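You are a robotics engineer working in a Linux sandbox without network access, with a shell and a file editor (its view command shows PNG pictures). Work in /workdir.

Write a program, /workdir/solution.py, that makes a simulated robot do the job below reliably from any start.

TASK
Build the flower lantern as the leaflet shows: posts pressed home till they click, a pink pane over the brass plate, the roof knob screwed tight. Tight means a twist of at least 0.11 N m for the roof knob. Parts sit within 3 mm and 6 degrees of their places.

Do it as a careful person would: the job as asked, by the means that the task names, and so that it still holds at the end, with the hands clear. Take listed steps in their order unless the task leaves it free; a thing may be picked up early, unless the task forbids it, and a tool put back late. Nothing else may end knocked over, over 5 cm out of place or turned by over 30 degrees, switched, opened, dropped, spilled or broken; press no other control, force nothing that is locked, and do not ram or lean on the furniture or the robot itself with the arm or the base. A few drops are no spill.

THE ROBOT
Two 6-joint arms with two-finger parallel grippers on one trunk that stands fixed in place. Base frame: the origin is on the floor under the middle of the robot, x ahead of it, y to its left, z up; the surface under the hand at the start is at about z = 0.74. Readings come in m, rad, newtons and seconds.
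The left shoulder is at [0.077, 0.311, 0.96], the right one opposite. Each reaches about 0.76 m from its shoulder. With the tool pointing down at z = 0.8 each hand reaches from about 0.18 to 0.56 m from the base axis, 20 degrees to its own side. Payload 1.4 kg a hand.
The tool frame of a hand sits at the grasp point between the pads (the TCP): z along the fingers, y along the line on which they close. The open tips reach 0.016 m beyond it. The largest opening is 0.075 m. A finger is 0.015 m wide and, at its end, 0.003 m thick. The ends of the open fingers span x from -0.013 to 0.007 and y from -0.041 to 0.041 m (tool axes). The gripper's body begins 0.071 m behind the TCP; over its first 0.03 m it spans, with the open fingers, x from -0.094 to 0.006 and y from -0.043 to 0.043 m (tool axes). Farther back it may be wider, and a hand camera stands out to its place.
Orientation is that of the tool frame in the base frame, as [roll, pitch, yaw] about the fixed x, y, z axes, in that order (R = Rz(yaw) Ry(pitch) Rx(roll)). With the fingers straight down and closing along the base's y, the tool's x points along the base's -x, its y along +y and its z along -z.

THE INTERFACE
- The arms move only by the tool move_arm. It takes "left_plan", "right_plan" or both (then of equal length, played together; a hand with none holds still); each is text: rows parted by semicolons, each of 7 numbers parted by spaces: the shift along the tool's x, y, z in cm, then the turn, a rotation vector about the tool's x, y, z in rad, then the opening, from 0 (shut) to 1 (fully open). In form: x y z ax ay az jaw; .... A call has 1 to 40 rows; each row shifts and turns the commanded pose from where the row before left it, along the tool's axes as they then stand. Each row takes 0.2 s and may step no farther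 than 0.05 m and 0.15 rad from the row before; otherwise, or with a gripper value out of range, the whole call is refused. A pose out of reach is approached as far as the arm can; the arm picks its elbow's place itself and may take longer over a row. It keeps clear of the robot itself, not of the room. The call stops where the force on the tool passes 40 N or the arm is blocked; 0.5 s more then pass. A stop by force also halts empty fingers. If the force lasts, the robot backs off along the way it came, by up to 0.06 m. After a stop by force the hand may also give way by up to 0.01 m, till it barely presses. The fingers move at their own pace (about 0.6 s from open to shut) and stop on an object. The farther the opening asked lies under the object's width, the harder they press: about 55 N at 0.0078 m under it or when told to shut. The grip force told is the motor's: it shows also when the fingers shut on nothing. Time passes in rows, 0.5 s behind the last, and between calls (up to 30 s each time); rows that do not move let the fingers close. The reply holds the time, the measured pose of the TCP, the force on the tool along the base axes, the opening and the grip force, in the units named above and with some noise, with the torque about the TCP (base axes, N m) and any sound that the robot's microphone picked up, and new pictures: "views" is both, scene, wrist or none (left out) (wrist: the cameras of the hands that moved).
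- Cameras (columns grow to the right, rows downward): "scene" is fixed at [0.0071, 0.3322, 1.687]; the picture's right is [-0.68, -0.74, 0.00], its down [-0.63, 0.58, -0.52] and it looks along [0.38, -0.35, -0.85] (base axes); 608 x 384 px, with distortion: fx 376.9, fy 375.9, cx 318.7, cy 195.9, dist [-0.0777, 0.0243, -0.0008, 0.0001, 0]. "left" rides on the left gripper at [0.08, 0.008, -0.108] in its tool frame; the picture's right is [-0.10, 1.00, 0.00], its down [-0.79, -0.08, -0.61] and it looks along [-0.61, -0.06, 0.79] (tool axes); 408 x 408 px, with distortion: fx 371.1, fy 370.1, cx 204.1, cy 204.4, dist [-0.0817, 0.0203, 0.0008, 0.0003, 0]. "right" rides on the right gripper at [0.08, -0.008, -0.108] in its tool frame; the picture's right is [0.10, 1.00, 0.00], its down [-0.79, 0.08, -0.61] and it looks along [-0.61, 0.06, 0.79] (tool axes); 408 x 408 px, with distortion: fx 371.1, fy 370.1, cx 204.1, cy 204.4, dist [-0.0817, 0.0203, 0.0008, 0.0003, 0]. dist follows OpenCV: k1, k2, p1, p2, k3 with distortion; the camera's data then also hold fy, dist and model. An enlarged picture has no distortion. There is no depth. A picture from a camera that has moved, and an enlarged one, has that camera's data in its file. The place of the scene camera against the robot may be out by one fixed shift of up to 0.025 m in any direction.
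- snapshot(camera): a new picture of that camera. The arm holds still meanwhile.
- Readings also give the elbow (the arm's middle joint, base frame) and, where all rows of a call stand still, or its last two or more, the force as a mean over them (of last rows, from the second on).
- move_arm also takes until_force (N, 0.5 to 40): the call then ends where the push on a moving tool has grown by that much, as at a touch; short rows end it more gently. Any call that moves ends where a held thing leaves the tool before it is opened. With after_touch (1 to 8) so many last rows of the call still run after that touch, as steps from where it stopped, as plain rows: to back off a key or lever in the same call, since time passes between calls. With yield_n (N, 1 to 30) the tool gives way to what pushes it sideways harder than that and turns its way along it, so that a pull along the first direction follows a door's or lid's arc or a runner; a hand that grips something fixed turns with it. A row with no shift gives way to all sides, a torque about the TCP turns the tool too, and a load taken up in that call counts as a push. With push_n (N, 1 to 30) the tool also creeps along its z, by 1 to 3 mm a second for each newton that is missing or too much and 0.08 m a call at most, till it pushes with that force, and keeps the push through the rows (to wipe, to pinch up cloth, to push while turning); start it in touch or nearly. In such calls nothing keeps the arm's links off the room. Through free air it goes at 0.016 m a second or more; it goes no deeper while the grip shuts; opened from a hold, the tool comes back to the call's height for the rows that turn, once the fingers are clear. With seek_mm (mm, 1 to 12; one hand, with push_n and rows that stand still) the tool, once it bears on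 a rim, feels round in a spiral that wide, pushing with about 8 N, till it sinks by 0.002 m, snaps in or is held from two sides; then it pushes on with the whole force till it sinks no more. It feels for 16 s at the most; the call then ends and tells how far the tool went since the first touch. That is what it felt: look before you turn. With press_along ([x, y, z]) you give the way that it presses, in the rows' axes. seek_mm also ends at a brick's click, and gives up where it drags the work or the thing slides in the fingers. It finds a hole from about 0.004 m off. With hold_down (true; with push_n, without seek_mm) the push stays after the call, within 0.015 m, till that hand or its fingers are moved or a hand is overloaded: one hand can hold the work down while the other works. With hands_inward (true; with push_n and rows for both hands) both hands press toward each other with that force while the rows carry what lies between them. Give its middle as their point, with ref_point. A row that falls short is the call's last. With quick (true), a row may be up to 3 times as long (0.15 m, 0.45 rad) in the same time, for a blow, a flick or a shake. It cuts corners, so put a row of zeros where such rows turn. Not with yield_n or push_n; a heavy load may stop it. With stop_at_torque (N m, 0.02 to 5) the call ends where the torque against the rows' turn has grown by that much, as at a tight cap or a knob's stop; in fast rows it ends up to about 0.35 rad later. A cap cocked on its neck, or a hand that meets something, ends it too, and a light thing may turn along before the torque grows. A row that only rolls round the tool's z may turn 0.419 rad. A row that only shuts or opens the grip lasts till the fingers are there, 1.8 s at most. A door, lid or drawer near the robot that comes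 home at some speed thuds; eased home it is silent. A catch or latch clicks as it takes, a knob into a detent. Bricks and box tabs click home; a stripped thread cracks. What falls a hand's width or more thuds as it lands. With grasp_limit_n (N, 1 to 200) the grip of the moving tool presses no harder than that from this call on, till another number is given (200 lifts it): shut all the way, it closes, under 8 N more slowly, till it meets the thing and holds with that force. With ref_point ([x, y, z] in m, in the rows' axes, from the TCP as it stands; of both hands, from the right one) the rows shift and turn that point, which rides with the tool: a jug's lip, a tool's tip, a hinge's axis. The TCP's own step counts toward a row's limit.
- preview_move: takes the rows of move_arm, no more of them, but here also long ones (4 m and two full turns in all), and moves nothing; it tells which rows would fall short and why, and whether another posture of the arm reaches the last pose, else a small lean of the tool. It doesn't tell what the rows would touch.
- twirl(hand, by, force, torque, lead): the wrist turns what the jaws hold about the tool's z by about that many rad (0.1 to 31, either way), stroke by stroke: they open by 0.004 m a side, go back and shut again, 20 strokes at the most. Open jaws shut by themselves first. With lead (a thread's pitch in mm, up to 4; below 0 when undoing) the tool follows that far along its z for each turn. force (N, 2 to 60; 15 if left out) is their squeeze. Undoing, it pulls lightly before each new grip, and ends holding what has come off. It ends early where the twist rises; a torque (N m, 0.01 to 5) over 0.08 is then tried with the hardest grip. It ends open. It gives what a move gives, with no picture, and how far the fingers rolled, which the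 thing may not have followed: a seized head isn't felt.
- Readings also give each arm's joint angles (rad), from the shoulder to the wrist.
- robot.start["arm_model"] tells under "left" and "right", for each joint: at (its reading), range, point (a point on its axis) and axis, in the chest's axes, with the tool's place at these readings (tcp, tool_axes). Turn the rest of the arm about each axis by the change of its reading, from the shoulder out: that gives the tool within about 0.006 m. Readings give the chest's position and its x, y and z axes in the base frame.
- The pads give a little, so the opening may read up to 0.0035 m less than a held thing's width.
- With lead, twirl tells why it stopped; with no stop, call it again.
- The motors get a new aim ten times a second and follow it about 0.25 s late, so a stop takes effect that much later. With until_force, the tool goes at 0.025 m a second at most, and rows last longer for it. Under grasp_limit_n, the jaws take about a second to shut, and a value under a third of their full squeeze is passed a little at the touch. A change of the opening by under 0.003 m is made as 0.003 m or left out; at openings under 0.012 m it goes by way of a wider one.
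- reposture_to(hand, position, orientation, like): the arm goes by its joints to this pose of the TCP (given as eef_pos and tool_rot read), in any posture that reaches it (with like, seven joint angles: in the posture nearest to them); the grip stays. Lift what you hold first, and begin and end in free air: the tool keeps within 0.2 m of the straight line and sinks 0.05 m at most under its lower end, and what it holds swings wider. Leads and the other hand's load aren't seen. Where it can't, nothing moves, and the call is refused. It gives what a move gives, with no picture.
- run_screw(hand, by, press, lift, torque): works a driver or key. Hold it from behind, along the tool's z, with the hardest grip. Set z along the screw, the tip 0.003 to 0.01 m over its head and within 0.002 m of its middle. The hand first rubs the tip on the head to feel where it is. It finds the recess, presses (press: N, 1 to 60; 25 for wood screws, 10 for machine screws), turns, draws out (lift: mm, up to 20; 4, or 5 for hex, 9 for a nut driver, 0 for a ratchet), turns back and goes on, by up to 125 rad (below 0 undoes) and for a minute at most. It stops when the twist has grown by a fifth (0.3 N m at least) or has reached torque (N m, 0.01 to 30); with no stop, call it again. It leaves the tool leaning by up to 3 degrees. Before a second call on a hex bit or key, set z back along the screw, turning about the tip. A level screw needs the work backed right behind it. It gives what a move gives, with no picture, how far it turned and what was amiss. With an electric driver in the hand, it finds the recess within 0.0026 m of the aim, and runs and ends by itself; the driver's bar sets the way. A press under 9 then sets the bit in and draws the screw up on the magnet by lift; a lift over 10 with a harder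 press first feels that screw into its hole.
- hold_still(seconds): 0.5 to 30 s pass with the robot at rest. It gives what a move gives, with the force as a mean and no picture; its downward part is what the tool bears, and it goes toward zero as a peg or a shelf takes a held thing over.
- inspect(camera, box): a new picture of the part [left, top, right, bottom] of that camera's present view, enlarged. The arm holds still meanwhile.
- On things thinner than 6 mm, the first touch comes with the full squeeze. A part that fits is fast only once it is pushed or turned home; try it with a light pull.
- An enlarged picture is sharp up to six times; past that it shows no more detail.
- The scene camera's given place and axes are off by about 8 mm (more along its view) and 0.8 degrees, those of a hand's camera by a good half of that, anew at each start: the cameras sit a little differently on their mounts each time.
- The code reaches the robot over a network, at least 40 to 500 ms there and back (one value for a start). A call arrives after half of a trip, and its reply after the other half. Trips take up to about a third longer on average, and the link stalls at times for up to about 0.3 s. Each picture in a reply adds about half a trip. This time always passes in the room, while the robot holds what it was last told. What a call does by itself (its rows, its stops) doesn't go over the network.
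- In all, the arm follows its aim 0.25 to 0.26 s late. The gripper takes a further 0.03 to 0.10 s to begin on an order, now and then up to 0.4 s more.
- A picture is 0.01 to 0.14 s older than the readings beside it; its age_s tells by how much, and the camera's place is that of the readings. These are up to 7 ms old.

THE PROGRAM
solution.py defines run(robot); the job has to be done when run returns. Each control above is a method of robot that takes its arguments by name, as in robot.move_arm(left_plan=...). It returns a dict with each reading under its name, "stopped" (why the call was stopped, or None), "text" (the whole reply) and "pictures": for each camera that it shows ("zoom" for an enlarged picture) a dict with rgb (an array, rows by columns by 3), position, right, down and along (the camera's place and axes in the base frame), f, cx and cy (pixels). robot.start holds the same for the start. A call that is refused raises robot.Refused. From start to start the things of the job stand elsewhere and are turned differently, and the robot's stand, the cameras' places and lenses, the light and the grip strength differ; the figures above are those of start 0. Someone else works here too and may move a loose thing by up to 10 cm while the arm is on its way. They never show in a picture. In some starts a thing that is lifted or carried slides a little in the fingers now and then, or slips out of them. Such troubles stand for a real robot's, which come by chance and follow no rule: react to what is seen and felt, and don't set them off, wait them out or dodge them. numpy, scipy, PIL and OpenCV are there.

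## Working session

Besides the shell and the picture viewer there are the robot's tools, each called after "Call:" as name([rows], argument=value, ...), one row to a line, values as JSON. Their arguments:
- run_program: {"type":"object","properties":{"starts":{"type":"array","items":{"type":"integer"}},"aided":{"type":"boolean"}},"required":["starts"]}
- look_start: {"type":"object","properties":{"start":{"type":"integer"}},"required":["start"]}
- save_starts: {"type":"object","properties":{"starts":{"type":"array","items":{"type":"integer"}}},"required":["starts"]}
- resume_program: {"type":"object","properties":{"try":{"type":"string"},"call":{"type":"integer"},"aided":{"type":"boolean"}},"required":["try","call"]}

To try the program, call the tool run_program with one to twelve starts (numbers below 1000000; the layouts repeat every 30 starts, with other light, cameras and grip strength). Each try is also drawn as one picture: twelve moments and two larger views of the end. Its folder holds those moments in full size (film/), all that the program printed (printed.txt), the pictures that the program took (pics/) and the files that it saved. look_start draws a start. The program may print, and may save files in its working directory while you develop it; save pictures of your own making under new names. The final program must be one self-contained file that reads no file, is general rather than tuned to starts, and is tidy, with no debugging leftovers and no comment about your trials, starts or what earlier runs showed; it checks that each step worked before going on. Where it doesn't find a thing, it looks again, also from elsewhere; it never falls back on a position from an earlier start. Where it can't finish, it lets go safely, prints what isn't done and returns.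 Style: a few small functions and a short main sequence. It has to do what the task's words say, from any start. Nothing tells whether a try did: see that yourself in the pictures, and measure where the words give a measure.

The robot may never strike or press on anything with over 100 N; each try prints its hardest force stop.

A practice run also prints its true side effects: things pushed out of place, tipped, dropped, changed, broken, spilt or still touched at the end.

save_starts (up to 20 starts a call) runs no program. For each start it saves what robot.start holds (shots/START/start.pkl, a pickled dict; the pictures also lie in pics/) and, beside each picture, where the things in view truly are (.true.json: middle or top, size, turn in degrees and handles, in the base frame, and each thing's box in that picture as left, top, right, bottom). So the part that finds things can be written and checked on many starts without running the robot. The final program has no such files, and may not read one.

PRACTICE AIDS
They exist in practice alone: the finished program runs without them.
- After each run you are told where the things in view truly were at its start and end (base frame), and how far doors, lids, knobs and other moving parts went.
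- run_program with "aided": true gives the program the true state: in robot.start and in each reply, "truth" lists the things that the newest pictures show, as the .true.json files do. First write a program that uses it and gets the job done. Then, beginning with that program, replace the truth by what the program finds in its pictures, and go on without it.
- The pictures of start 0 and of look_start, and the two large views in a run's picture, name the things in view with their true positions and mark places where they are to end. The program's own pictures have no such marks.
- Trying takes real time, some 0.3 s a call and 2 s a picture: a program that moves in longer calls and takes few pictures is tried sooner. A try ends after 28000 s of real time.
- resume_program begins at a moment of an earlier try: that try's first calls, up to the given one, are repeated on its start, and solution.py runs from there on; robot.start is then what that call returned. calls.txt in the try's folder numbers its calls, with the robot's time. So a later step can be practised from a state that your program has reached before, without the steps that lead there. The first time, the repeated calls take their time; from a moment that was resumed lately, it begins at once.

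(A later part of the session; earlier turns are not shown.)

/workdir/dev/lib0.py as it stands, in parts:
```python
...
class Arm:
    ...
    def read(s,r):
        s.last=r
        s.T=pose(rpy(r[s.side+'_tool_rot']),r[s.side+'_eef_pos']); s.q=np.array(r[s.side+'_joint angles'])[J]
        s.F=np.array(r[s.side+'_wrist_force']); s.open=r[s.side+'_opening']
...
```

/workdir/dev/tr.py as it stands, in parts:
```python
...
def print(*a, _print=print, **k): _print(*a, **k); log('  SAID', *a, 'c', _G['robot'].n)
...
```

View /workdir/runs/052_start319/film.png

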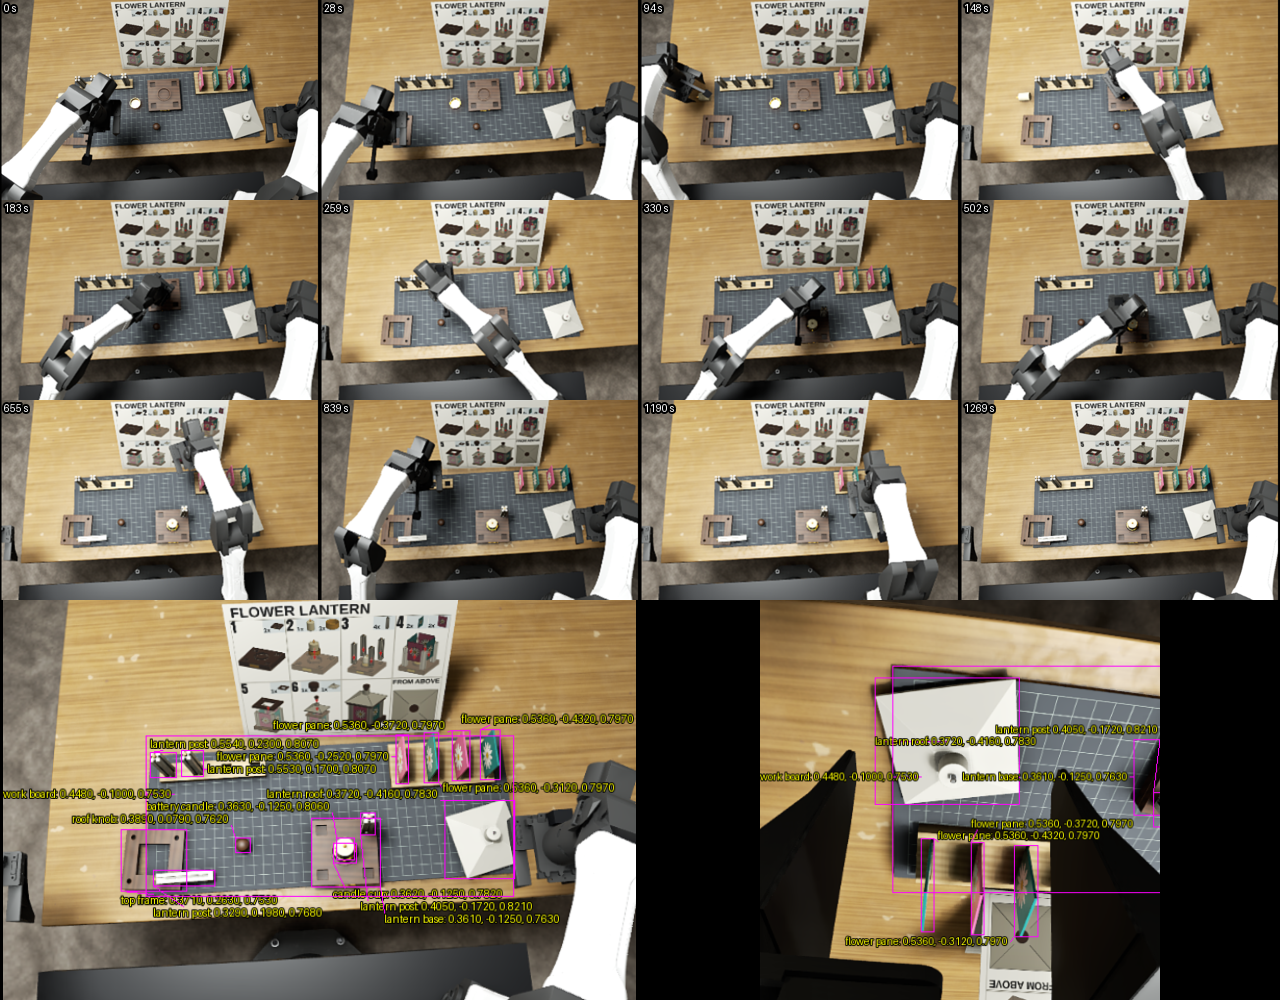

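View /workdir/runs/052_start321/film.png

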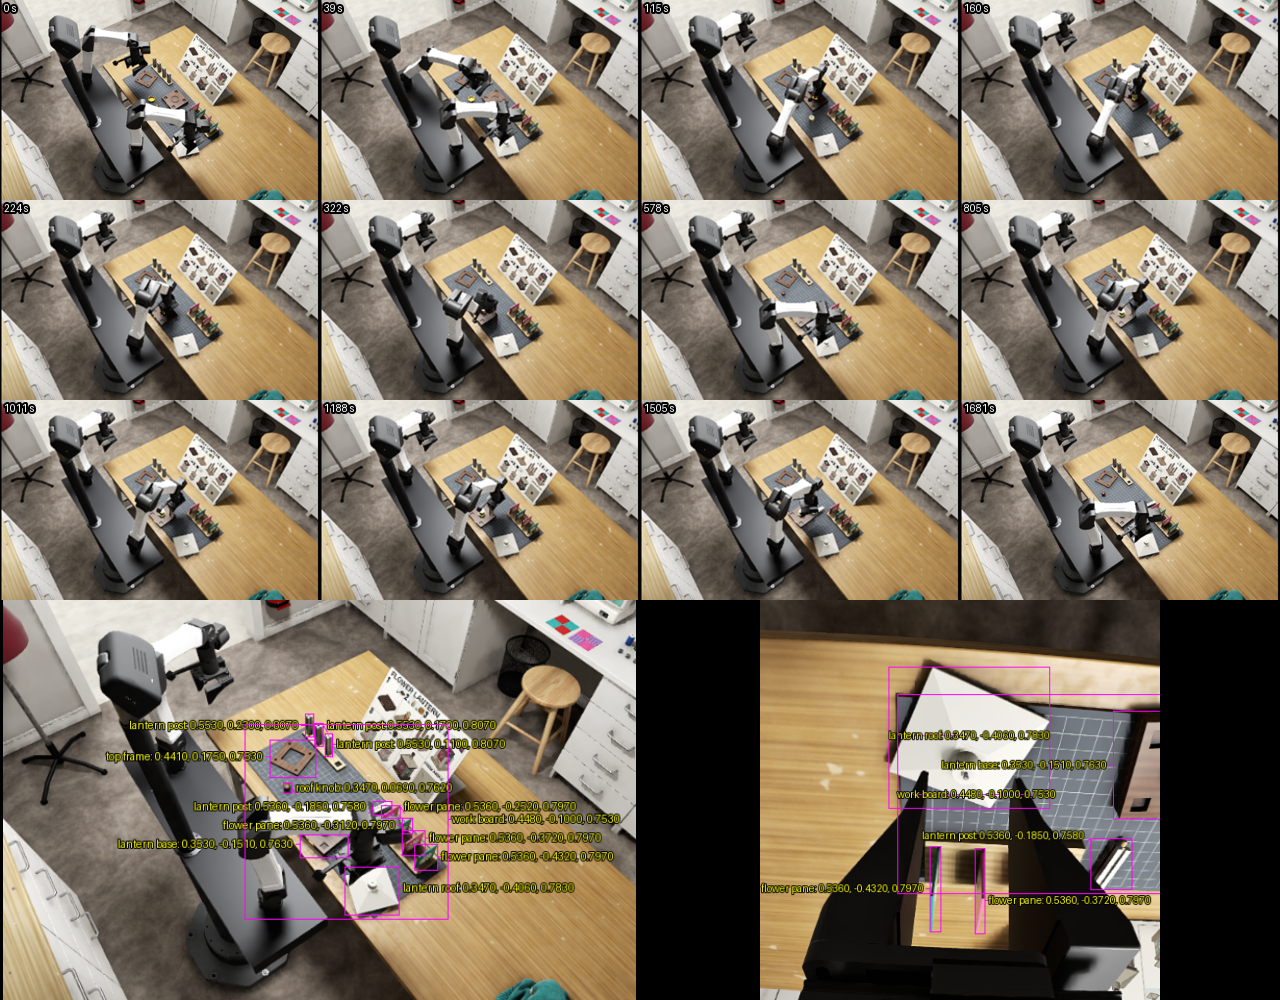

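View /workdir/runs/052_start329/film.png

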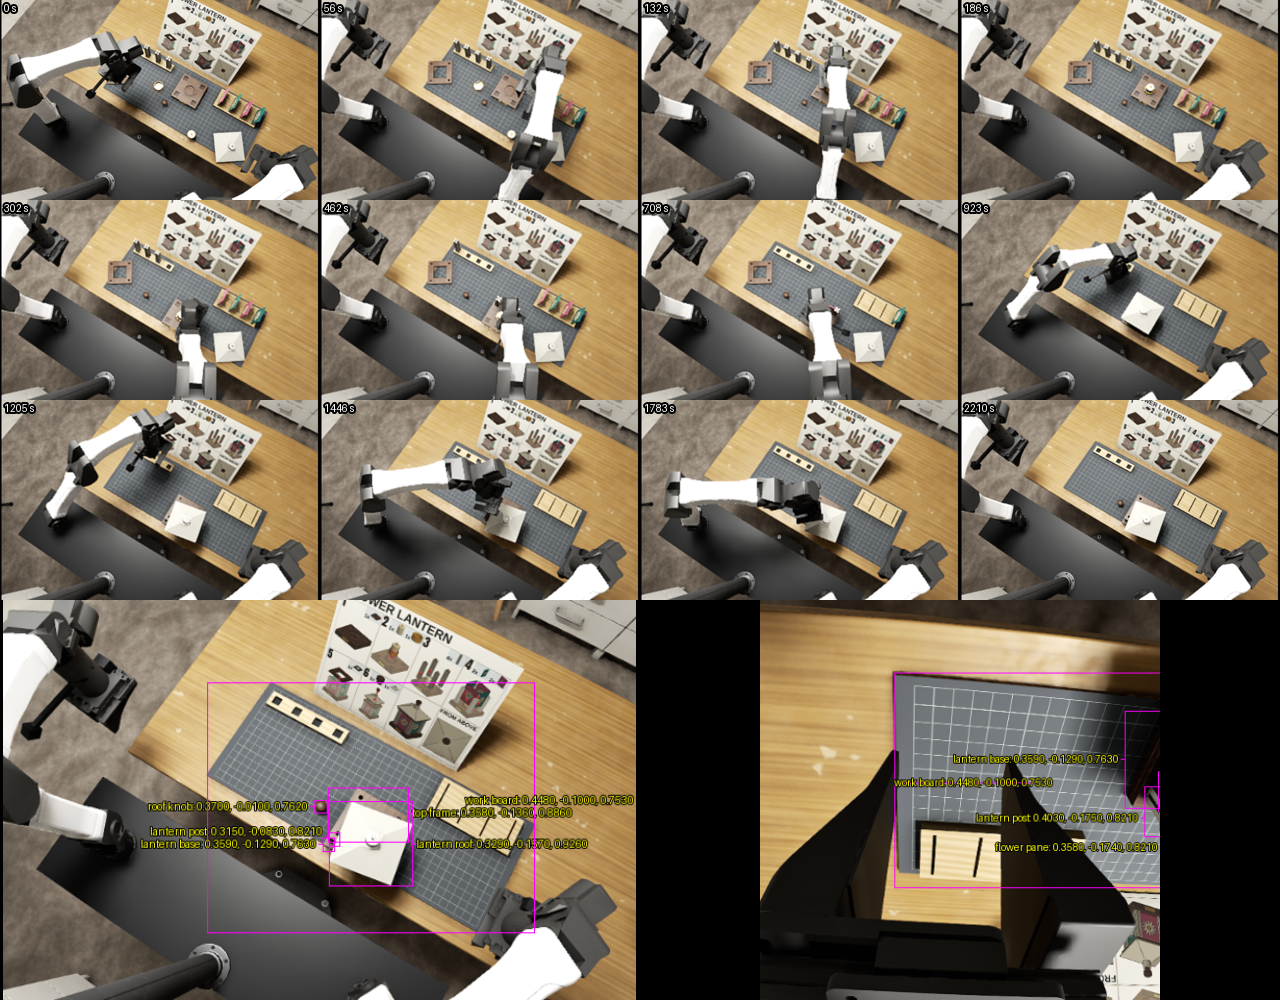

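```bash
cd /workdir; head -c 1200 runs/052_start321/calls.txt; ls dev | tr '\n' ' '; ls runs/051_start129/*.jpg 2>/dev/null | wc -l; ls runs/*/rec.pkl | wc -l; du -sh runs
```

```text
1 3.0 s move_arm
2 4.4 s move_arm
3 7.6 s move_arm
4 7.9 s snapshot
5 11.8 s move_arm
6 15.0 s move_arm
7 15.3 s snapshot
8 19.1 s move_arm
9 23.5 s move_arm
10 23.8 s snapshot
11 26.7 s move_arm
12 27.0 s snapshot
13 29.1 s move_arm
14 29.4 s snapshot
15 31.6 s move_arm
16 31.9 s snapshot
17 34.2 s move_arm
18 34.5 s snapshot
19 36.9 s move_arm
20 37.2 s snapshot
21 39.4 s move_arm
22 39.6 s snapshot
23 44.6 s move_arm
24 47.7 s move_arm
25 48.0 s snapshot
26 51.0 s move_arm
27 51.3 s snapshot
28 53.4 s move_arm
29 53.7 s snapshot
30 55.8 s move_arm
31 56.1 s snapshot
32 58.4 s move_arm
33 58.7 s snapshot
34 61.2 s move_arm
35 61.5 s snapshot
36 63.7 s move_arm
37 64.0 s snapshot
38 96.7 s move_arm
39 97.0 s snapshot
40 99.0 s move_arm
41 100.7 s move_arm
42 101.0 s snapshot
43 102.7 s move_arm
44 105.5 s move_arm
45 105.8 s snapshot
46 107.5 s move_arm
47 108.7 s move_arm
48 110.0 s move_arm
49 111.1 s move_arm
50 111.4 s snapshot
51 112.2 s inspect
52 114.0 s move_arm
53 114.3 s snapshot
54 115.1 s inspect
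55 116.8 s move_arm
56 118.0 s move_arm
57 118.3 s snapshot
58 119.0 s inspect
59 121.4 s move_arm
60 123.2 s move_arm
61 123.5 s snapshot
62 125.1 s move_arm
63 126.2 s move___pycache__ all.sh around atrest.py build.py bumps.py calls.py common.py dbg.py ed.py eps fake.py kin.py lay.py lg lib0.py models0.py mont.py moves.py pk.py plot.py resid.py seq0.pkl seq1.pkl sm sv.py sv2.py t1.py t10.py t11.py t12.py t13.py t14.py t15.py t16.py t17.py t18.py t19.py t2.py t20.py t21.py t22.py t23.py t24.py t25.py t26.py t27.py t28.py t29.py t3.py t30.py t31.py t32.py t33.py t34.py t35.py t36.py t37.py t38.py t39.py t4.py t40.py t41.py t42.py t43.py t44.py t45.py t46.py t47.py t48.py t49.py t5.py t50.py t51.py t52.py t53.py t54.py t55.py t56.py t57.py t58.py t59.py t6.py t60.py t61.py t62.py t63.py t64.py t65.py t66.py t67.py t68.py t7.py t70.py t71.py t72.py t8.py t9.py tr.py tries.py tru.py unused.py x1.py x10.py x11.py x12.py x13.py x14.py x15.py x16.py x2.py x3.py x4.py x5.py x6.py x7.py x8.py x9.py 195
49
2.4G	runs
```

```bash
cd /workdir/dev
cat > t73.py <<'E'
import glob,re,sys
for f in sorted(sum([glob.glob(f'/workdir/runs/{p}*/log.txt') for p in sys.argv[1:]],[])):
    L=open(f).read().split('\n'); inpost=False; cur=None
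    for l in L:
        if l.startswith('#####'): inpost='posts' in l
        if not inpost: continue
        if 'chose' in l: cur=dict(ch=' '.join(l.split()[1:]),al=0,push=[])
        if cur and 'aligned' in l: cur['al']+=1
        if cur and 'pushed' in l: cur['push'].append(','.join(l.split()[2].split(',')[:3]))
        if cur and ('entered' in l or 'SAID' in l):
            print(f.split('/')[-2][4:],cur['ch'].split('headings')[0][:38].ljust(38),cur['al'],' | '.join(cur['push'])[:110], 'SAID' if 'SAID' in l else ''); cur=None
E
python3 t73.py 050 051 | sort -k2,2 -k4,4n | cut -c1-150
```

```text
start103 left tilt 10.0 -1.6,0.0,73.0           1 -0.6,0.3,3.8 | -0.9,0.2,0.3 
start107 left tilt 10.0 -1.6,0.0,73.0           1 -0.1,-0.4,4.5 | -0.3,-0.4,0.1 
start107 left tilt 10.0 -1.6,0.0,73.0           1 -0.3,-0.7,3.2 | -0.2,-0.6,0.8 
start107 left tilt 10.0 -1.6,0.0,73.0           1 0.0,0.1,2.5 | -0.4,-0.1,-0.4 
start110 left tilt 10.0 -1.6,0.0,73.0           1 -0.1,0.2,3.8 | -0.1,-0.1,-0.6 
start111 left tilt 10.0 -1.6,0.0,73.0           1 -0.8,-0.3,2.8 | -1.3,-0.1,0.6 
start114 left tilt 10.0 -1.6,0.0,73.0           1 -0.3,0.0,3.2 | -0.8,0.2,-1.1 
start117 left tilt 10.0 -1.6,0.0,73.0           1 -0.3,-0.3,5.0 | -0.4,0.1,0.4 
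start117 left tilt 10.0 -1.6,0.0,73.0           1 -0.4,0.1,6.9 | -0.0,0.3,0.7 
start117 left tilt 10.0 -1.6,0.0,73.0           2 1.0,0.7,9.4 | -0.2,-1.3,0.7 
start120 left tilt 10.0 -1.6,0.0,59.0           1 0.5,0.0,6.9 | -0.2,-0.1,-1.6 
start121 left tilt 10.0 -1.6,0.0,73.0           1 -0.1,-0.7,3.8 | 0.1,-0.7,0.4 
start123 left tilt 10.0 -1.6,0.0,73.0           1 -0.9,-0.3,4.1 | -0.4,-0.1,0.3 | -0.6,-0.1,-0.2 
start124 left tilt 10.0 -1.6,0.0,73.0           1 -0.2,-0.4,3.3 | -0.3,-0.4,-0.1 
start126 left tilt 10.0 -1.6,0.0,73.0           1 -0.2,-1.5,2.9 | -0.3,-1.4,-0.1 
start126 left tilt 10.0 -1.6,0.0,73.0           1 -0.3,-0.3,5.1 | -0.7,-0.3,0.4 
start126 left tilt 10.0 -1.6,0.0,73.0           1 -0.6,-0.1,3.7 | -0.7,-0.1,0.9 
start127 left tilt 10.0 -1.6,0.0,73.0           1 -0.5,0.1,4.0 | -0.7,-0.2,0.4 
start127 left tilt 10.0 -1.6,0.0,73.0           1 -0.6,-0.2,4.1 | -0.6,-0.3,0.6 
start127 left tilt 10.0 -1.6,0.0,73.0           1 -1.0,0.1,2.9 | -0.7,0.1,0.6 
start127 left tilt 10.0 0.0,1.6,59.0            1 -0.2,0.5,4.7 | -0.5,0.3,-0.2 
start129 left tilt 10.0 -1.6,0.0,73.0           1 -0.2,-0.8,5.9 | -0.3,-0.4,0.7 
start129 left tilt 10.0 -1.6,0.0,73.0           1 -0.2,0.5,4.2 | -0.8,0.2,0.8 
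start129 left tilt 10.0 -1.6,0.0,73.0           1 -1.0,-0.4,6.8 | -0.7,-0.2,0.8 
start130 left tilt 10.0 -1.6,0.0,73.0           1 -0.9,-0.1,4.7 | -0.8,-0.0,0.9 
start130 left tilt 10.0 -1.6,0.0,73.0           1 -0.9,-0.1,4.9 | -0.8,-0.6,0.2 
start130 left tilt 10.0 -1.6,0.0,73.0           1 0.5,-0.5,5.3 | 0.4,-0.5,0.3 
start131 left tilt 10.0 -1.6,0.0,73.0           1 -0.5,0.0,5.5 | -0.6,0.4,-0.1 
start131 left tilt 10.0 -1.6,0.0,73.0           1 -0.7,0.3,5.6 | -0.7,0.0,0.1 
start131 left tilt 10.0 -1.6,0.0,73.0           1 0.1,0.3,2.6 | -0.1,0.4,0.4 
start102 left tilt 20.0 -3.1,0.0,73.4           1 -1.2,-0.7,4.2 | -0.8,-0.6,0.4 
start103 left tilt 20.0 -3.1,0.0,73.4           1 -0.8,-0.5,0.8 | -1.0,-0.4,-0.0 
start103 left tilt 20.0 -3.1,0.0,73.4           1 -0.8,0.6,0.6 | -1.1,0.5,0.0 
start105 left tilt 20.0 -3.1,0.0,73.4           1 -0.2,-0.1,4.0 | -0.4,0.1,-0.1 
start105 left tilt 20.0 -3.1,0.0,73.4           1 -1.5,-0.5,1.1 | -1.0,-0.2,0.7 
start106 left tilt 20.0 -3.1,0.0,73.4           1 0.1,-1.1,4.8 | 0.1,-1.5,-0.2 
start107 left tilt 20.0 -3.1,0.0,73.4           1 0.1,0.1,1.0 | 0.2,0.1,-0.2 
start108 left tilt 20.0 -3.1,0.0,73.4           1 -0.6,-0.4,4.1 | -0.8,-0.3,-0.2 
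start110 left tilt 20.0 -3.1,0.0,73.4           1 0.4,0.1,2.1 | 1.1,-0.2,-0.0 
start111 left tilt 20.0 -3.1,0.0,73.4           0  SAID
start112 left tilt 20.0 -3.1,0.0,73.4           2 -0.9,-0.1,9.3 | 0.7,-0.7,-0.5 
start114 left tilt 20.0 -3.1,0.0,59.4           1 -0.9,0.4,0.6 | -0.4,0.7,0.0 
start115 left tilt 20.0 -3.1,0.0,73.4           2 -1.0,-0.8,9.1 | 1.9,0.1,-0.3 
start117 left tilt 20.0 -3.1,0.0,73.4           1 -0.3,-0.4,2.2 | -0.3,-0.2,0.3 
start120 left tilt 20.0 -3.1,0.0,73.4           1 -0.8,-0.3,1.0 | -0.7,-0.3,0.1 
start120 left tilt 20.0 -3.1,0.0,73.4           4 -0.4,0.0,9.4 | 0.4,-0.7,8.8 | 0.6,0.0,9.1 | 1.3,0.4,9.1 | -0.2,-0.1,-0.2 
start121 left tilt 20.0 -3.1,0.0,73.4           1 -0.9,0.4,1.2 | -1.0,-0.0,-0.7 
start121 left tilt 20.0 -3.1,0.0,73.4           1 -0.9,0.4,3.9 | -0.3,-0.0,0.4 | -0.4,-0.1,0.2 
start122 left tilt 20.0 -3.1,0.0,73.4           0  SAID
start122 left tilt 20.0 -3.1,0.0,73.4           1 -1.0,0.1,3.7 | -1.1,0.1,0.7 | -1.1,0.3,0.4 
start122 left tilt 20.0 -3.1,0.0,73.4           1 0.9,0.7,4.9 | 1.0,0.5,0.6 
start123 left tilt 20.0 -3.1,0.0,73.4           1 -1.6,0.2,1.2 | -1.5,0.2,-0.1 
start124 left tilt 20.0 -3.1,0.0,73.4           1 -1.6,-0.3,2.8 | -1.6,0.1,0.5 
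start125 left tilt 20.0 -3.1,0.0,73.4           0  SAID
start125 left tilt 20.0 -3.1,0.0,73.4           1 0.9,0.1,5.0 | 1.0,0.4,0.5 
start126 left tilt 20.0 -3.1,0.0,73.4           1 -1.1,-0.1,2.8 | -1.1,-0.1,0.0 
start128 left tilt 20.0 -3.1,0.0,73.4           1 0.6,-0.7,3.0 | 0.9,-0.5,-0.1 
start129 left tilt 20.0 -3.1,0.0,73.4           1 -1.2,-0.6,4.6 | -0.9,-0.6,1.1 | -1.0,-0.4,0.1 
start130 left tilt 20.0 -3.1,0.0,73.4           1 0.1,-0.5,0.6 | -0.1,-0.1,0.2 
start131 left tilt 20.0 -3.1,0.0,73.4           1 -0.8,-0.1,3.0 | -0.7,-0.3,0.3 
start102 left tilt 30.0 -4.5,0.0,73.4           1 -1.2,0.1,1.3 | -1.3,0.1,0.0 
start102 left tilt 30.0 -4.5,0.0,73.4           2 -0.2,-0.5,7.5 | -0.4,-0.9,1.3 | 0.1,-1.1,0.3 
start103 left tilt 30.0 -4.5,0.0,73.4           1 -0.6,-0.3,2.1 | -0.7,-0.3,-1.2 
start105 left tilt 30.0 -4.5,0.0,73.4           2 0.7,-0.7,8.3 | -0.3,0.1,0.2 
start106 left tilt 30.0 -4.5,0.0,73.4           1 -0.4,-0.0,3.7 | 0.5,-0.4,0.3 
start106 left tilt 30.0 -4.5,0.0,73.4           1 -0.6,-0.6,0.5 
start108 left tilt 30.0 -4.5,0.0,73.4           1 -0.5,-0.6,4.3 | -0.0,-0.2,-0.5 
start108 left tilt 30.0 -4.5,0.0,73.4           1 -1.0,-0.7,3.6 | -0.5,-0.6,-0.0 
start110 left tilt 30.0 -4.5,0.0,73.4           1 -1.1,-0.7,3.9 | -0.6,-0.9,0.3 
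start111 left tilt 30.0 -4.5,0.0,73.4           1 -1.3,0.1,4.3 | -0.3,-0.2,0.5 
start112 left tilt 30.0 -4.5,0.0,73.4           1 -0.2,-0.5,0.4 
start112 left tilt 30.0 -4.5,0.0,73.4           2 1.8,-1.7,9.7 | 1.2,-0.5,0.7 | 1.8,0.1,-0.6 
start114 left tilt 30.0 -4.5,0.0,73.4           2 -1.1,-0.6,6.8 | 0.3,-0.8,0.3 
start115 left tilt 30.0 -4.5,0.0,73.4           1 -0.7,0.1,1.0 
start115 left tilt 30.0 -4.5,0.0,73.4           3 0.8,-1.1,8.8 | 3.5,-1.7,8.4 | 0.0,-0.3,-0.1 | 0.7,-0.3,-0.1 
start121 left tilt 30.0 -4.5,0.0,59.4           1 -0.1,-0.5,0.5 | 0.7,-1.7,-1.2 
start123 left tilt 30.0 -4.5,0.0,73.4           1 0.5,-0.5,-0.2 | 1.1,-0.8,-1.0 
start124 left tilt 30.0 -4.5,0.0,73.4           1 -0.8,-0.2,3.1 | -0.8,-0.6,0.0 
start125 left tilt 30.0 -4.5,0.0,73.4           2 0.0,-1.3,8.1 | -0.5,0.9,0.9 
start128 left tilt 30.0 -4.5,0.0,73.4           1 -0.6,-0.6,1.1 | -1.1,-0.6,0.3 
start128 left tilt 30.0 -4.5,0.0,73.4           1 -1.4,0.4,2.4 | -1.2,0.4,1.0 | -1.1,0.2,0.9 
start105 left tilt 40.0 -5.8,0.0,72.8           3 1.2,-2.6,8.5 | 3.4,-0.4,7.8 | -0.3,-1.3,1.4 | 1.3,-1.4,-0.3 
start110 left tilt 40.0 -5.8,0.0,72.8           3 0.8,-3.2,7.2 | 3.2,-1.1,9.1 | 0.5,-1.1,0.9 | 2.9,-0.5,1.8 
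start111 left tilt 40.0 -5.8,0.0,72.8           3 0.1,-2.0,7.3 | 4.7,-0.2,8.6 | 0.6,-1.1,1.2 | 1.4,-1.1,-0.5 
start114 left tilt 40.0 -5.8,0.0,72.8           4 -0.1,-1.1,7.3 | 3.6,-0.7,8.7 | 2.8,-0.7,8.1 | 1.2,-1.2,-0.1 
start122 left tilt 40.0 -5.8,0.0,72.8           5 -0.1,-1.6,6.9 | 3.6,-0.3,9.0 | 3.3,-1.6,7.8 | 4.2,0.2,8.4 | 1.5,-0.7,0.6 
start123 left tilt 40.0 -5.8,0.0,72.8           2 0.0,-1.3,7.4 | -0.2,-0.9,-0.4 | 0.3,-0.9,-0.8 
start124 left tilt 40.0 -5.8,0.0,72.8           2 -0.0,-1.9,8.1 | -0.9,-0.0,0.2 
start125 left tilt 40.0 -5.8,0.0,72.8           3 1.5,-2.2,8.0 | 2.5,1.2,8.1 | 1.4,-0.6,1.3 | 2.3,-0.3,-0.7 
start106 left tilt 50.0 -6.9,0.0,71.6           3 1.7,-1.0,6.5 | 6.5,2.9,6.0 | 3.1,2.1,-3.0 
start128 left tilt 50.0 -6.9,0.0,71.6           1 -0.3,-1.5,1.6 | -0.0,-1.7,-1.1 
start125 right tilt 10.0 0.0,-1.6,73.0          1 0.2,-1.1,2.7 | -0.0,-1.1,0.4 
start111 right tilt 20.0 -3.1,-0.0,73.4         1 -0.7,-0.2,5.2 | -0.7,-0.1,0.6 | -1.0,0.2,0.4 
start122 right tilt 20.0 -3.1,-0.0,73.4         1 -0.9,-0.6,5.3 | -1.5,-0.8,0.1 
start108 right tilt 30.0 -4.5,0.0,73.4          1 -1.5,-1.0,5.7 | -1.0,-0.6,-0.3 
start115 right tilt 30.0 -4.5,0.0,73.4          3 0.2,-0.2,9.2 | 1.9,1.2,9.1 | 3.1,0.2,-0.0 
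start120 right tilt 40.0 -5.8,0.0,72.8          2 1.5,0.3,9.1 | 1.9,-0.0,9.4 | 1.5,-0.2,9.1 | -5.9,0.1,0.1 
start102 right tilt 50.0 -6.9,0.0,71.6          1 3.9,0.3,9.8 | 3.7,-0.5,7.8 | 6.4,-0.3,-1.3 
start112 right tilt 50.0 -6.9,0.0,71.6          1 5.4,-0.7,8.9 | 7.7,0.1,8.6 | 7.0,-1.0,6.4 
```

```bash
cd /workdir/dev; cat > t74.py <<'E'
import glob,re,sys,collections
D=collections.defaultdict(list)
for f in sorted(sum([glob.glob(f'/workdir/runs/{p}*/log.txt') for p in sys.argv[1:]],[])):
    L=open(f).read().split('\n'); part=None; cur=None
    for l in L:
        if l.startswith('== '): part=l.split()[1] if 'aside' not in l else 'aside-'+l.split()[2]
        if l.startswith('##### knob'): part='knob'
        if 'chose' in l:
            w=l.split(); cur=dict(key=(part,w[1],'REST' if 'REST' in l else '',round(float(w[w.index('tilt')+1])/10)*10),al=0,drift=0)
        if cur and 'aligned' in l: cur['al']+=1
        if cur and 'pushed' in l: cur['drift']=max(cur['drift'],*(abs(float(v)) for v in l.split()[2].split(',')[:2]))
        if cur and ('sunk' in l or 'SAID' in l or part=='knob' and 'entered' in l):
            if 'SAID' not in l or cur['al']: D[cur['key']].append(f"{cur['al']}{'!' if 'SAID' in l else ''}/{cur['drift']:.0f}")
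            cur=None
for k in sorted(D): print(*k,len(D[k]),':',' '.join(sorted(D[k],reverse=True))[:150])
E
python3 t74.py 049 050 051; cat t18.py all.sh
```

```text
aside-frame left  30 1 : 0/5
aside-frame left  40 1 : 0/11
aside-knob left  0 1 : 0/1
aside-knob left  10 5 : 0/1 0/1 0/1 0/1 0/1
aside-knob right  -30 1 : 0/1
aside-knob right  0 2 : 0/1 0/1
aside-knob right  10 18 : 0/1 0/1 0/1 0/1 0/1 0/1 0/1 0/1 0/1 0/1 0/1 0/1 0/1 0/0 0/0 0/0 0/0 0/0
aside-knob right  30 2 : 0/1 0/1
aside-knob right  50 1 : 0/7
aside-knob right REST -140 1 : 0/3
aside-knob right REST 100 1 : 0/1
aside-knob right REST 140 1 : 0/3
aside-pane right  10 1 : 0/1
aside-post right  0 1 : 0/0
aside-roof left  30 1 : 0/2
aside-roof left  40 2 : 0/20 0/20
aside-roof right  10 3 : 0/2 0/1 0/1
base left  10 3 : 0/1 0/0 0/0
base left  20 3 : 0/2 0/2 0/2
base right  10 27 : 0/2 0/2 0/2 0/2 0/2 0/2 0/1 0/1 0/1 0/1 0/1 0/1 0/1 0/1 0/1 0/1 0/1 0/1 0/1 0/1 0/1 0/1 0/1 0/0 0/0 0/0 0/0
base right  20 3 : 0/2 0/1 0/1
candle left  10 6 : 1/1 1/1 1/1 1/1 1/1 1/0
candle left  20 3 : 1/1 1/1 1/0
candle left  30 7 : 1/2 1/2 1/1 1/1 1/1 1/1 1/0
candle left  40 1 : 1/2
candle right  10 16 : 1/1 1/1 1/1 1/1 1/1 1/1 1/1 1/1 1/1 1/1 1/1 1/1 1/0 1/0 1/0 1/0
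candle right  20 3 : 1/1 1/1 1/0
cup left  10 6 : 5/2 1/1 1/1 1/0 1/0 1/0
cup left  20 2 : 1/1 1/0
cup left  30 1 : 1/1
cup right  0 3 : 1/1 1/1 1/0
cup right  10 18 : 1/2 1/1 1/1 1/1 1/1 1/1 1/1 1/1 1/1 1/1 1/1 1/1 1/0 1/0 1/0 1/0 1/0 1/0
cup right  20 2 : 1/1 1/1
cup right  40 3 : 2/4 1/0 1/0
cup right  50 1 : 1/1
frame left  10 11 : 1/1 1/1 1/1 1/1 1/1 1/1 1/1 1/1 1/0 1/0 1/0
frame left  20 12 : 5!/3 1/2 1/1 1/1 1/1 1/1 1/1 1/1 1/1 1/0 1/0 1/0
frame left  30 6 : 5!/4 5!/4 1/1 1/1 1/1 1/0
frame left REST 30 1 : 0/2
frame right  0 2 : 1/1 1/0
frame right  10 2 : 5!/3 1/0
frame right  20 2 : 5!/6 1/0
knob left REST -80 1 : 0/11
knob left REST 0 1 : 0/1
knob left REST 20 1 : 0/1
knob left REST 50 1 : 0/8
knob right  0 32 : 1/206 1/2 1/2 1/2 1/2 1/179 1/174 1/1 1/1 1/1 1/1 1/1 1/1 1/1 1/1 1/1 1/1 1/1 1/1 1/1 1/1 1/1 1/1 1/1 1/1 1/1 1/1 1/1 1/0 1/0 1/0 1/0
pane right  10 139 : 5!/2 5!/2 5!/2 5!/1 5!/1 5!/1 5!/1 5!/1 5!/0 5!/0 4/1 2/2 1/2 1/1 1/1 1/1 1/1 1/1 1/1 1/1 1/1 1/1 1/1 1/1 1/1 1/1 1/1 1/1 1/1 1/1 1/1 1/1 1/1 1/1 1/1 
pane right  20 6 : 1/1 1/1 1/1 1/1 1/1 1/1
pane right  30 1 : 1/2
post left  10 43 : 2/1 1/2 1/1 1/1 1/1 1/1 1/1 1/1 1/1 1/1 1/1 1/1 1/1 1/1 1/1 1/1 1/1 1/1 1/1 1/1 1/1 1/1 1/1 1/1 1/1 1/1 1/1 1/1 1/1 1/0 1/0 1/0 1/0 1/0 1/0 1/0 1/0 1/
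post left  20 42 : 4/1 2/2 2/1 2/1 1/2 1/2 1/2 1/2 1/1 1/1 1/1 1/1 1/1 1/1 1/1 1/1 1/1 1/1 1/1 1/1 1/1 1/1 1/1 1/1 1/1 1/1 1/1 1/1 1/1 1/1 1/1 1/1 1/1 1/1 1/1 1/1 1/1 1/
post left  30 31 : 3/4 2/2 2/2 2/1 2/1 2/1 2/1 2/1 2/1 2/1 1/2 1/1 1/1 1/1 1/1 1/1 1/1 1/1 1/1 1/1 1/1 1/1 1/1 1/1 1/1 1/1 1/1 1/1 1/0 1/0 1/0
post left  40 13 : 5/4 4/5 4/4 3/5 3/3 3/3 3/2 2/3 2/3 2/2 2/1 1/1 1/0
post left  50 4 : 3/6 3/6 3/6 1/2
post left REST 20 4 : 0/2 0/1 0/0 0/0
post right  10 2 : 1/1 1/1
post right  20 3 : 1/2 1/1 1/1
post right  30 3 : 3/3 2/1 1/2
post right  40 2 : 2/6 2/3
post right  50 2 : 1/6 1/10
roof left  30 3 : 1/1 1/1 1/0
roof right  10 28 : 1/1 1/1 1/1 1/1 1/1 1/1 1/1 1/1 1/1 1/1 1/1 1/1 1/1 1/1 1/1 1/1 1/1 1/1 1/1 1/1 1/1 1/1 1/0 1/0 1/0 1/0 1/0 1/0
from fake import *
import traceback
_nm=common.next_move
def nm(W,p,seat,*a):
    o=_nm(W,p,seat,*a); print(f' {p.name[:4]}:{o[0].side[0]}{tilt_of(o[3]@o[1]):.0f}'+('' if o[2] is seat else '*'),end='',flush=True); return o
common.next_move=nm
for s in map(int,sys.argv[1:]):
    W,R=fake_world(s); t=time.time(); print(s,end='')
    if s==10: W.knob.local=W.knob.local@pose([0,0,.028],turn(np.pi*EX))
    if s==19: W.candle.local=W.candle.local@pose([0,0,.018],turn(np.pi/2*EY))@pose([0,0,-.025])
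    try:
        for f in list(STEPS.values())[1:]: f(W)
        for a in W.arms: stand_clear(W,a)
    except Trouble as e: print(' !!',e,end='')
    print(' |',f1(W.base.T[:2,3]/MM),R.n,R.rows,f'{R.short:.3f} {time.time()-t:.0f}s',flush=True)
export OMP_NUM_THREADS=1; (timeout 575 python3 $1 $(seq 0 2 28) > /tmp/a.txt 2>&1 &  timeout 575 python3 $1 $(seq 1 2 29) > /tmp/b.txt 2>&1; wait); cat /tmp/a.txt /tmp/b.txt | sed 's/post://g; s/pane://g'
```

```bash
cd /workdir; awk '{d=$2-p; p=$2; s=($4=="move_arm")?"m":($4=="snapshot")?"S":($4=="inspect")?"z":$4; if($2>640 && $2<1300) printf "%s%s ", (d>5||$1%20==0)?"["$1"@"$2"]":"", s}' runs/052_start329/calls.txt | fold -w 200; echo; cat dev/fake.py
```

```text
m [420@641.9]m m S m m S m m m m S m S m m m m S m S [440@672.6]m S m m m S z z m m m m S z z m m S m m [460@696.0]S m m m S m m S m m m m S [473@718.3]m S m m m S m [480@725.2]S m S m m m m m m m S z
 z m m S z z m m [500@753.0]S m m m S m m m S m m S m m m m S m m S [520@782.8]m m m m m S m m S m m m m m m S z z m m [540@807.1]m S z z m m m S m m m S [552@825.4]m m S m m m S m [560@840.6]m S m m 
m m m m m S z m m S z m m m S m [580@864.7]m m m m S [585@875.9]m S m m [589@885.9]m m S m S [594@899.3]m S [596@913.8]m S m m [600@918.4]m m m S m m S m m m m m m S m [615@946.3]m S m m m [620@951.1]
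S m m S [624@963.8]m m S m S m S [631@1007.1]m S m S m S [637@1042.0]m S m [640@1045.2]S m S [643@1078.0]m S m S m S m S m S m S [655@1124.6]m S m S m [660@1131.4]S [661@1164.9]m S m S m S [667@1204.7
]m S m S m S m S [675@1248.8]m S m S m [680@1255.4]S [681@1287.5]m S m S m S 
"""Kinematic stand-in: exact arm, no pictures. For testing the planning on the layouts."""
import common
from common import *
from lay import layout
ST=unpack(records('016')[0][2])
class Fake:
    class Refused(Exception): pass
    def __init__(self):
        self.start=ST; self.n=0; self.s=dict(ST); self.s['stopped']=None; self.C={s:Chain(ST,s) for s in('left','right')}; self.short=0; self.rows=0; self.W=None
        self.T={s:pose(ST[s+'_eef_pos'],Rotation.from_euler('xyz',ST[s+'_tool_rot']).as_matrix()) for s in self.C}; self.last=self.s
    def move_arm(self,**kw):
        self.n+=1; s='left' if 'left_plan' in kw else 'right'; T=self.T[s]
        for r in kw[s+'_plan'].split(';'):
            r=np.array([float(x) for x in r.split()]); T=T@nudge(r[:6]*[.01,.01,.01,1,1,1]); self.rows+=1
            assert np.linalg.norm(r[:3])<5 and np.linalg.norm(r[3:6])<.15 and 0<=r[6]<=1,r
        if 'push_n' in kw:
            arm=self.W.arms[s=='right']; T=moved(T,-min(offset(arm.held,self.seat)[1]-(.0062 if self.seat.swing else 0),.012)*EZ)
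        q,e=self.C[s].solve(T); self.short=max(self.short,e); self.T[s]=T; d=self.s=dict(self.s)
        op=r[6]*OPEN
        if op==0: op=self.width-.001
        d[s+'_wrist_force']=[0,0,6*('push_n' in kw)]
        d.update({s+'_eef_pos':T[:3,3],s+'_tool_rot':Rotation.from_matrix(T[:3,:3]).as_euler('xyz'),s+'_joint angles':np.insert(q,2,0),s+'_opening':op,'text':'','heard':'snap' if 'push_n' in kw else None,'stopped':'torque' if 'stop_at_torque' in kw and W_gap(self.W) else None}); return d
def W_gap(W): return W.knob.local[2,3]<.0622
class NoView:
    def visible(self,*a): return [0]*99
class NoFit:
    views=[type('V',(),dict(T=None))()]
    anchored=True; view=type('V',(),dict(T=None))()
    def share(self,*a): return 1
    def support(self,*a): return 100,100
def fake_world(s):
    L=layout(s); ps=[t['centre'] for t in L if 'post' in t['name']]; pn=[t['centre'] for t in L if 'pane' in t['name']]
    bx=ps[0][0]-.06; by=min(p[1] for p in ps)-.15 if len(ps)==4 else max(p[1] for p in pn)+.152
    R=Fake(); W=World(R); R.W=W; off=np.array([bx,by,.748])
    for a in W.arms: a.calibration.board=pose(-off); a.read(R.s); a.located=True; a.go_by_readings(a.home)
    default=dict(cup=(-.1,.1),candle=(-.1,-.1),knob=(-.16,0))
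    if s==2: default=dict(candle=(-.177,.051),knob=(-.212,-.196))
    for p in W.loose[1:]:
        ts=[t for t in L if t['name'].split()[-1]==p.name]
        c,yaw=(np.array(ts[0]['centre'])-off,ts[0]['yaw']) if ts else (None,0)
        if s==2 and p.name in default: c=default[p.name]
        if c is None:
            c=[q for q in ((-.1,.1),(-.1,-.1),(-.16,0),(-.17,.1),(-.1,0)) if vacant(W,q,.035)][0]
        p.local=at_rest(p.shape,upright(c[0],c[1],0,yaw*DEG))
    def look(arm,parts=None,*a,**k):
        return NoFit()
    W.look=look; common.postures=lambda *a: []; W.settle=lambda views,part,guesses: (setattr(part,'local',guesses[0][0]),1)[1]
    for a in W.arms: a.view=NoView
    return W,R
_pick=common.pick
def pick(world,arm,part,*a,**k): arm.robot.width=part.width; return _pick(world,arm,part,*a,**k)
common.pick=pick
_watch=common.watch
def watch(world,arm,seat,*a,**k): arm.robot.seat=seat; return _watch(world,arm,seat,*a,**k)
common.watch=watch
common.follow_hold=lambda *a,**k: None
```

```bash
cd /workdir; python3 - <<'E'
import cv2,numpy as np
im=cv2.imread('runs/052_start329/film.png')
P=lambda i: im[200*(i//4):200*(i//4)+200,320*(i%4):320*(i%4)+320][50:170,80:260]
out=np.vstack([np.hstack([cv2.resize(P(i),None,fx=4,fy=4,interpolation=cv2.INTER_CUBIC) for i in r]) for r in ((6,7),(8,11))])
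cv2.imwrite('v/a1.png',out)
E
```

```text
(no output)
```

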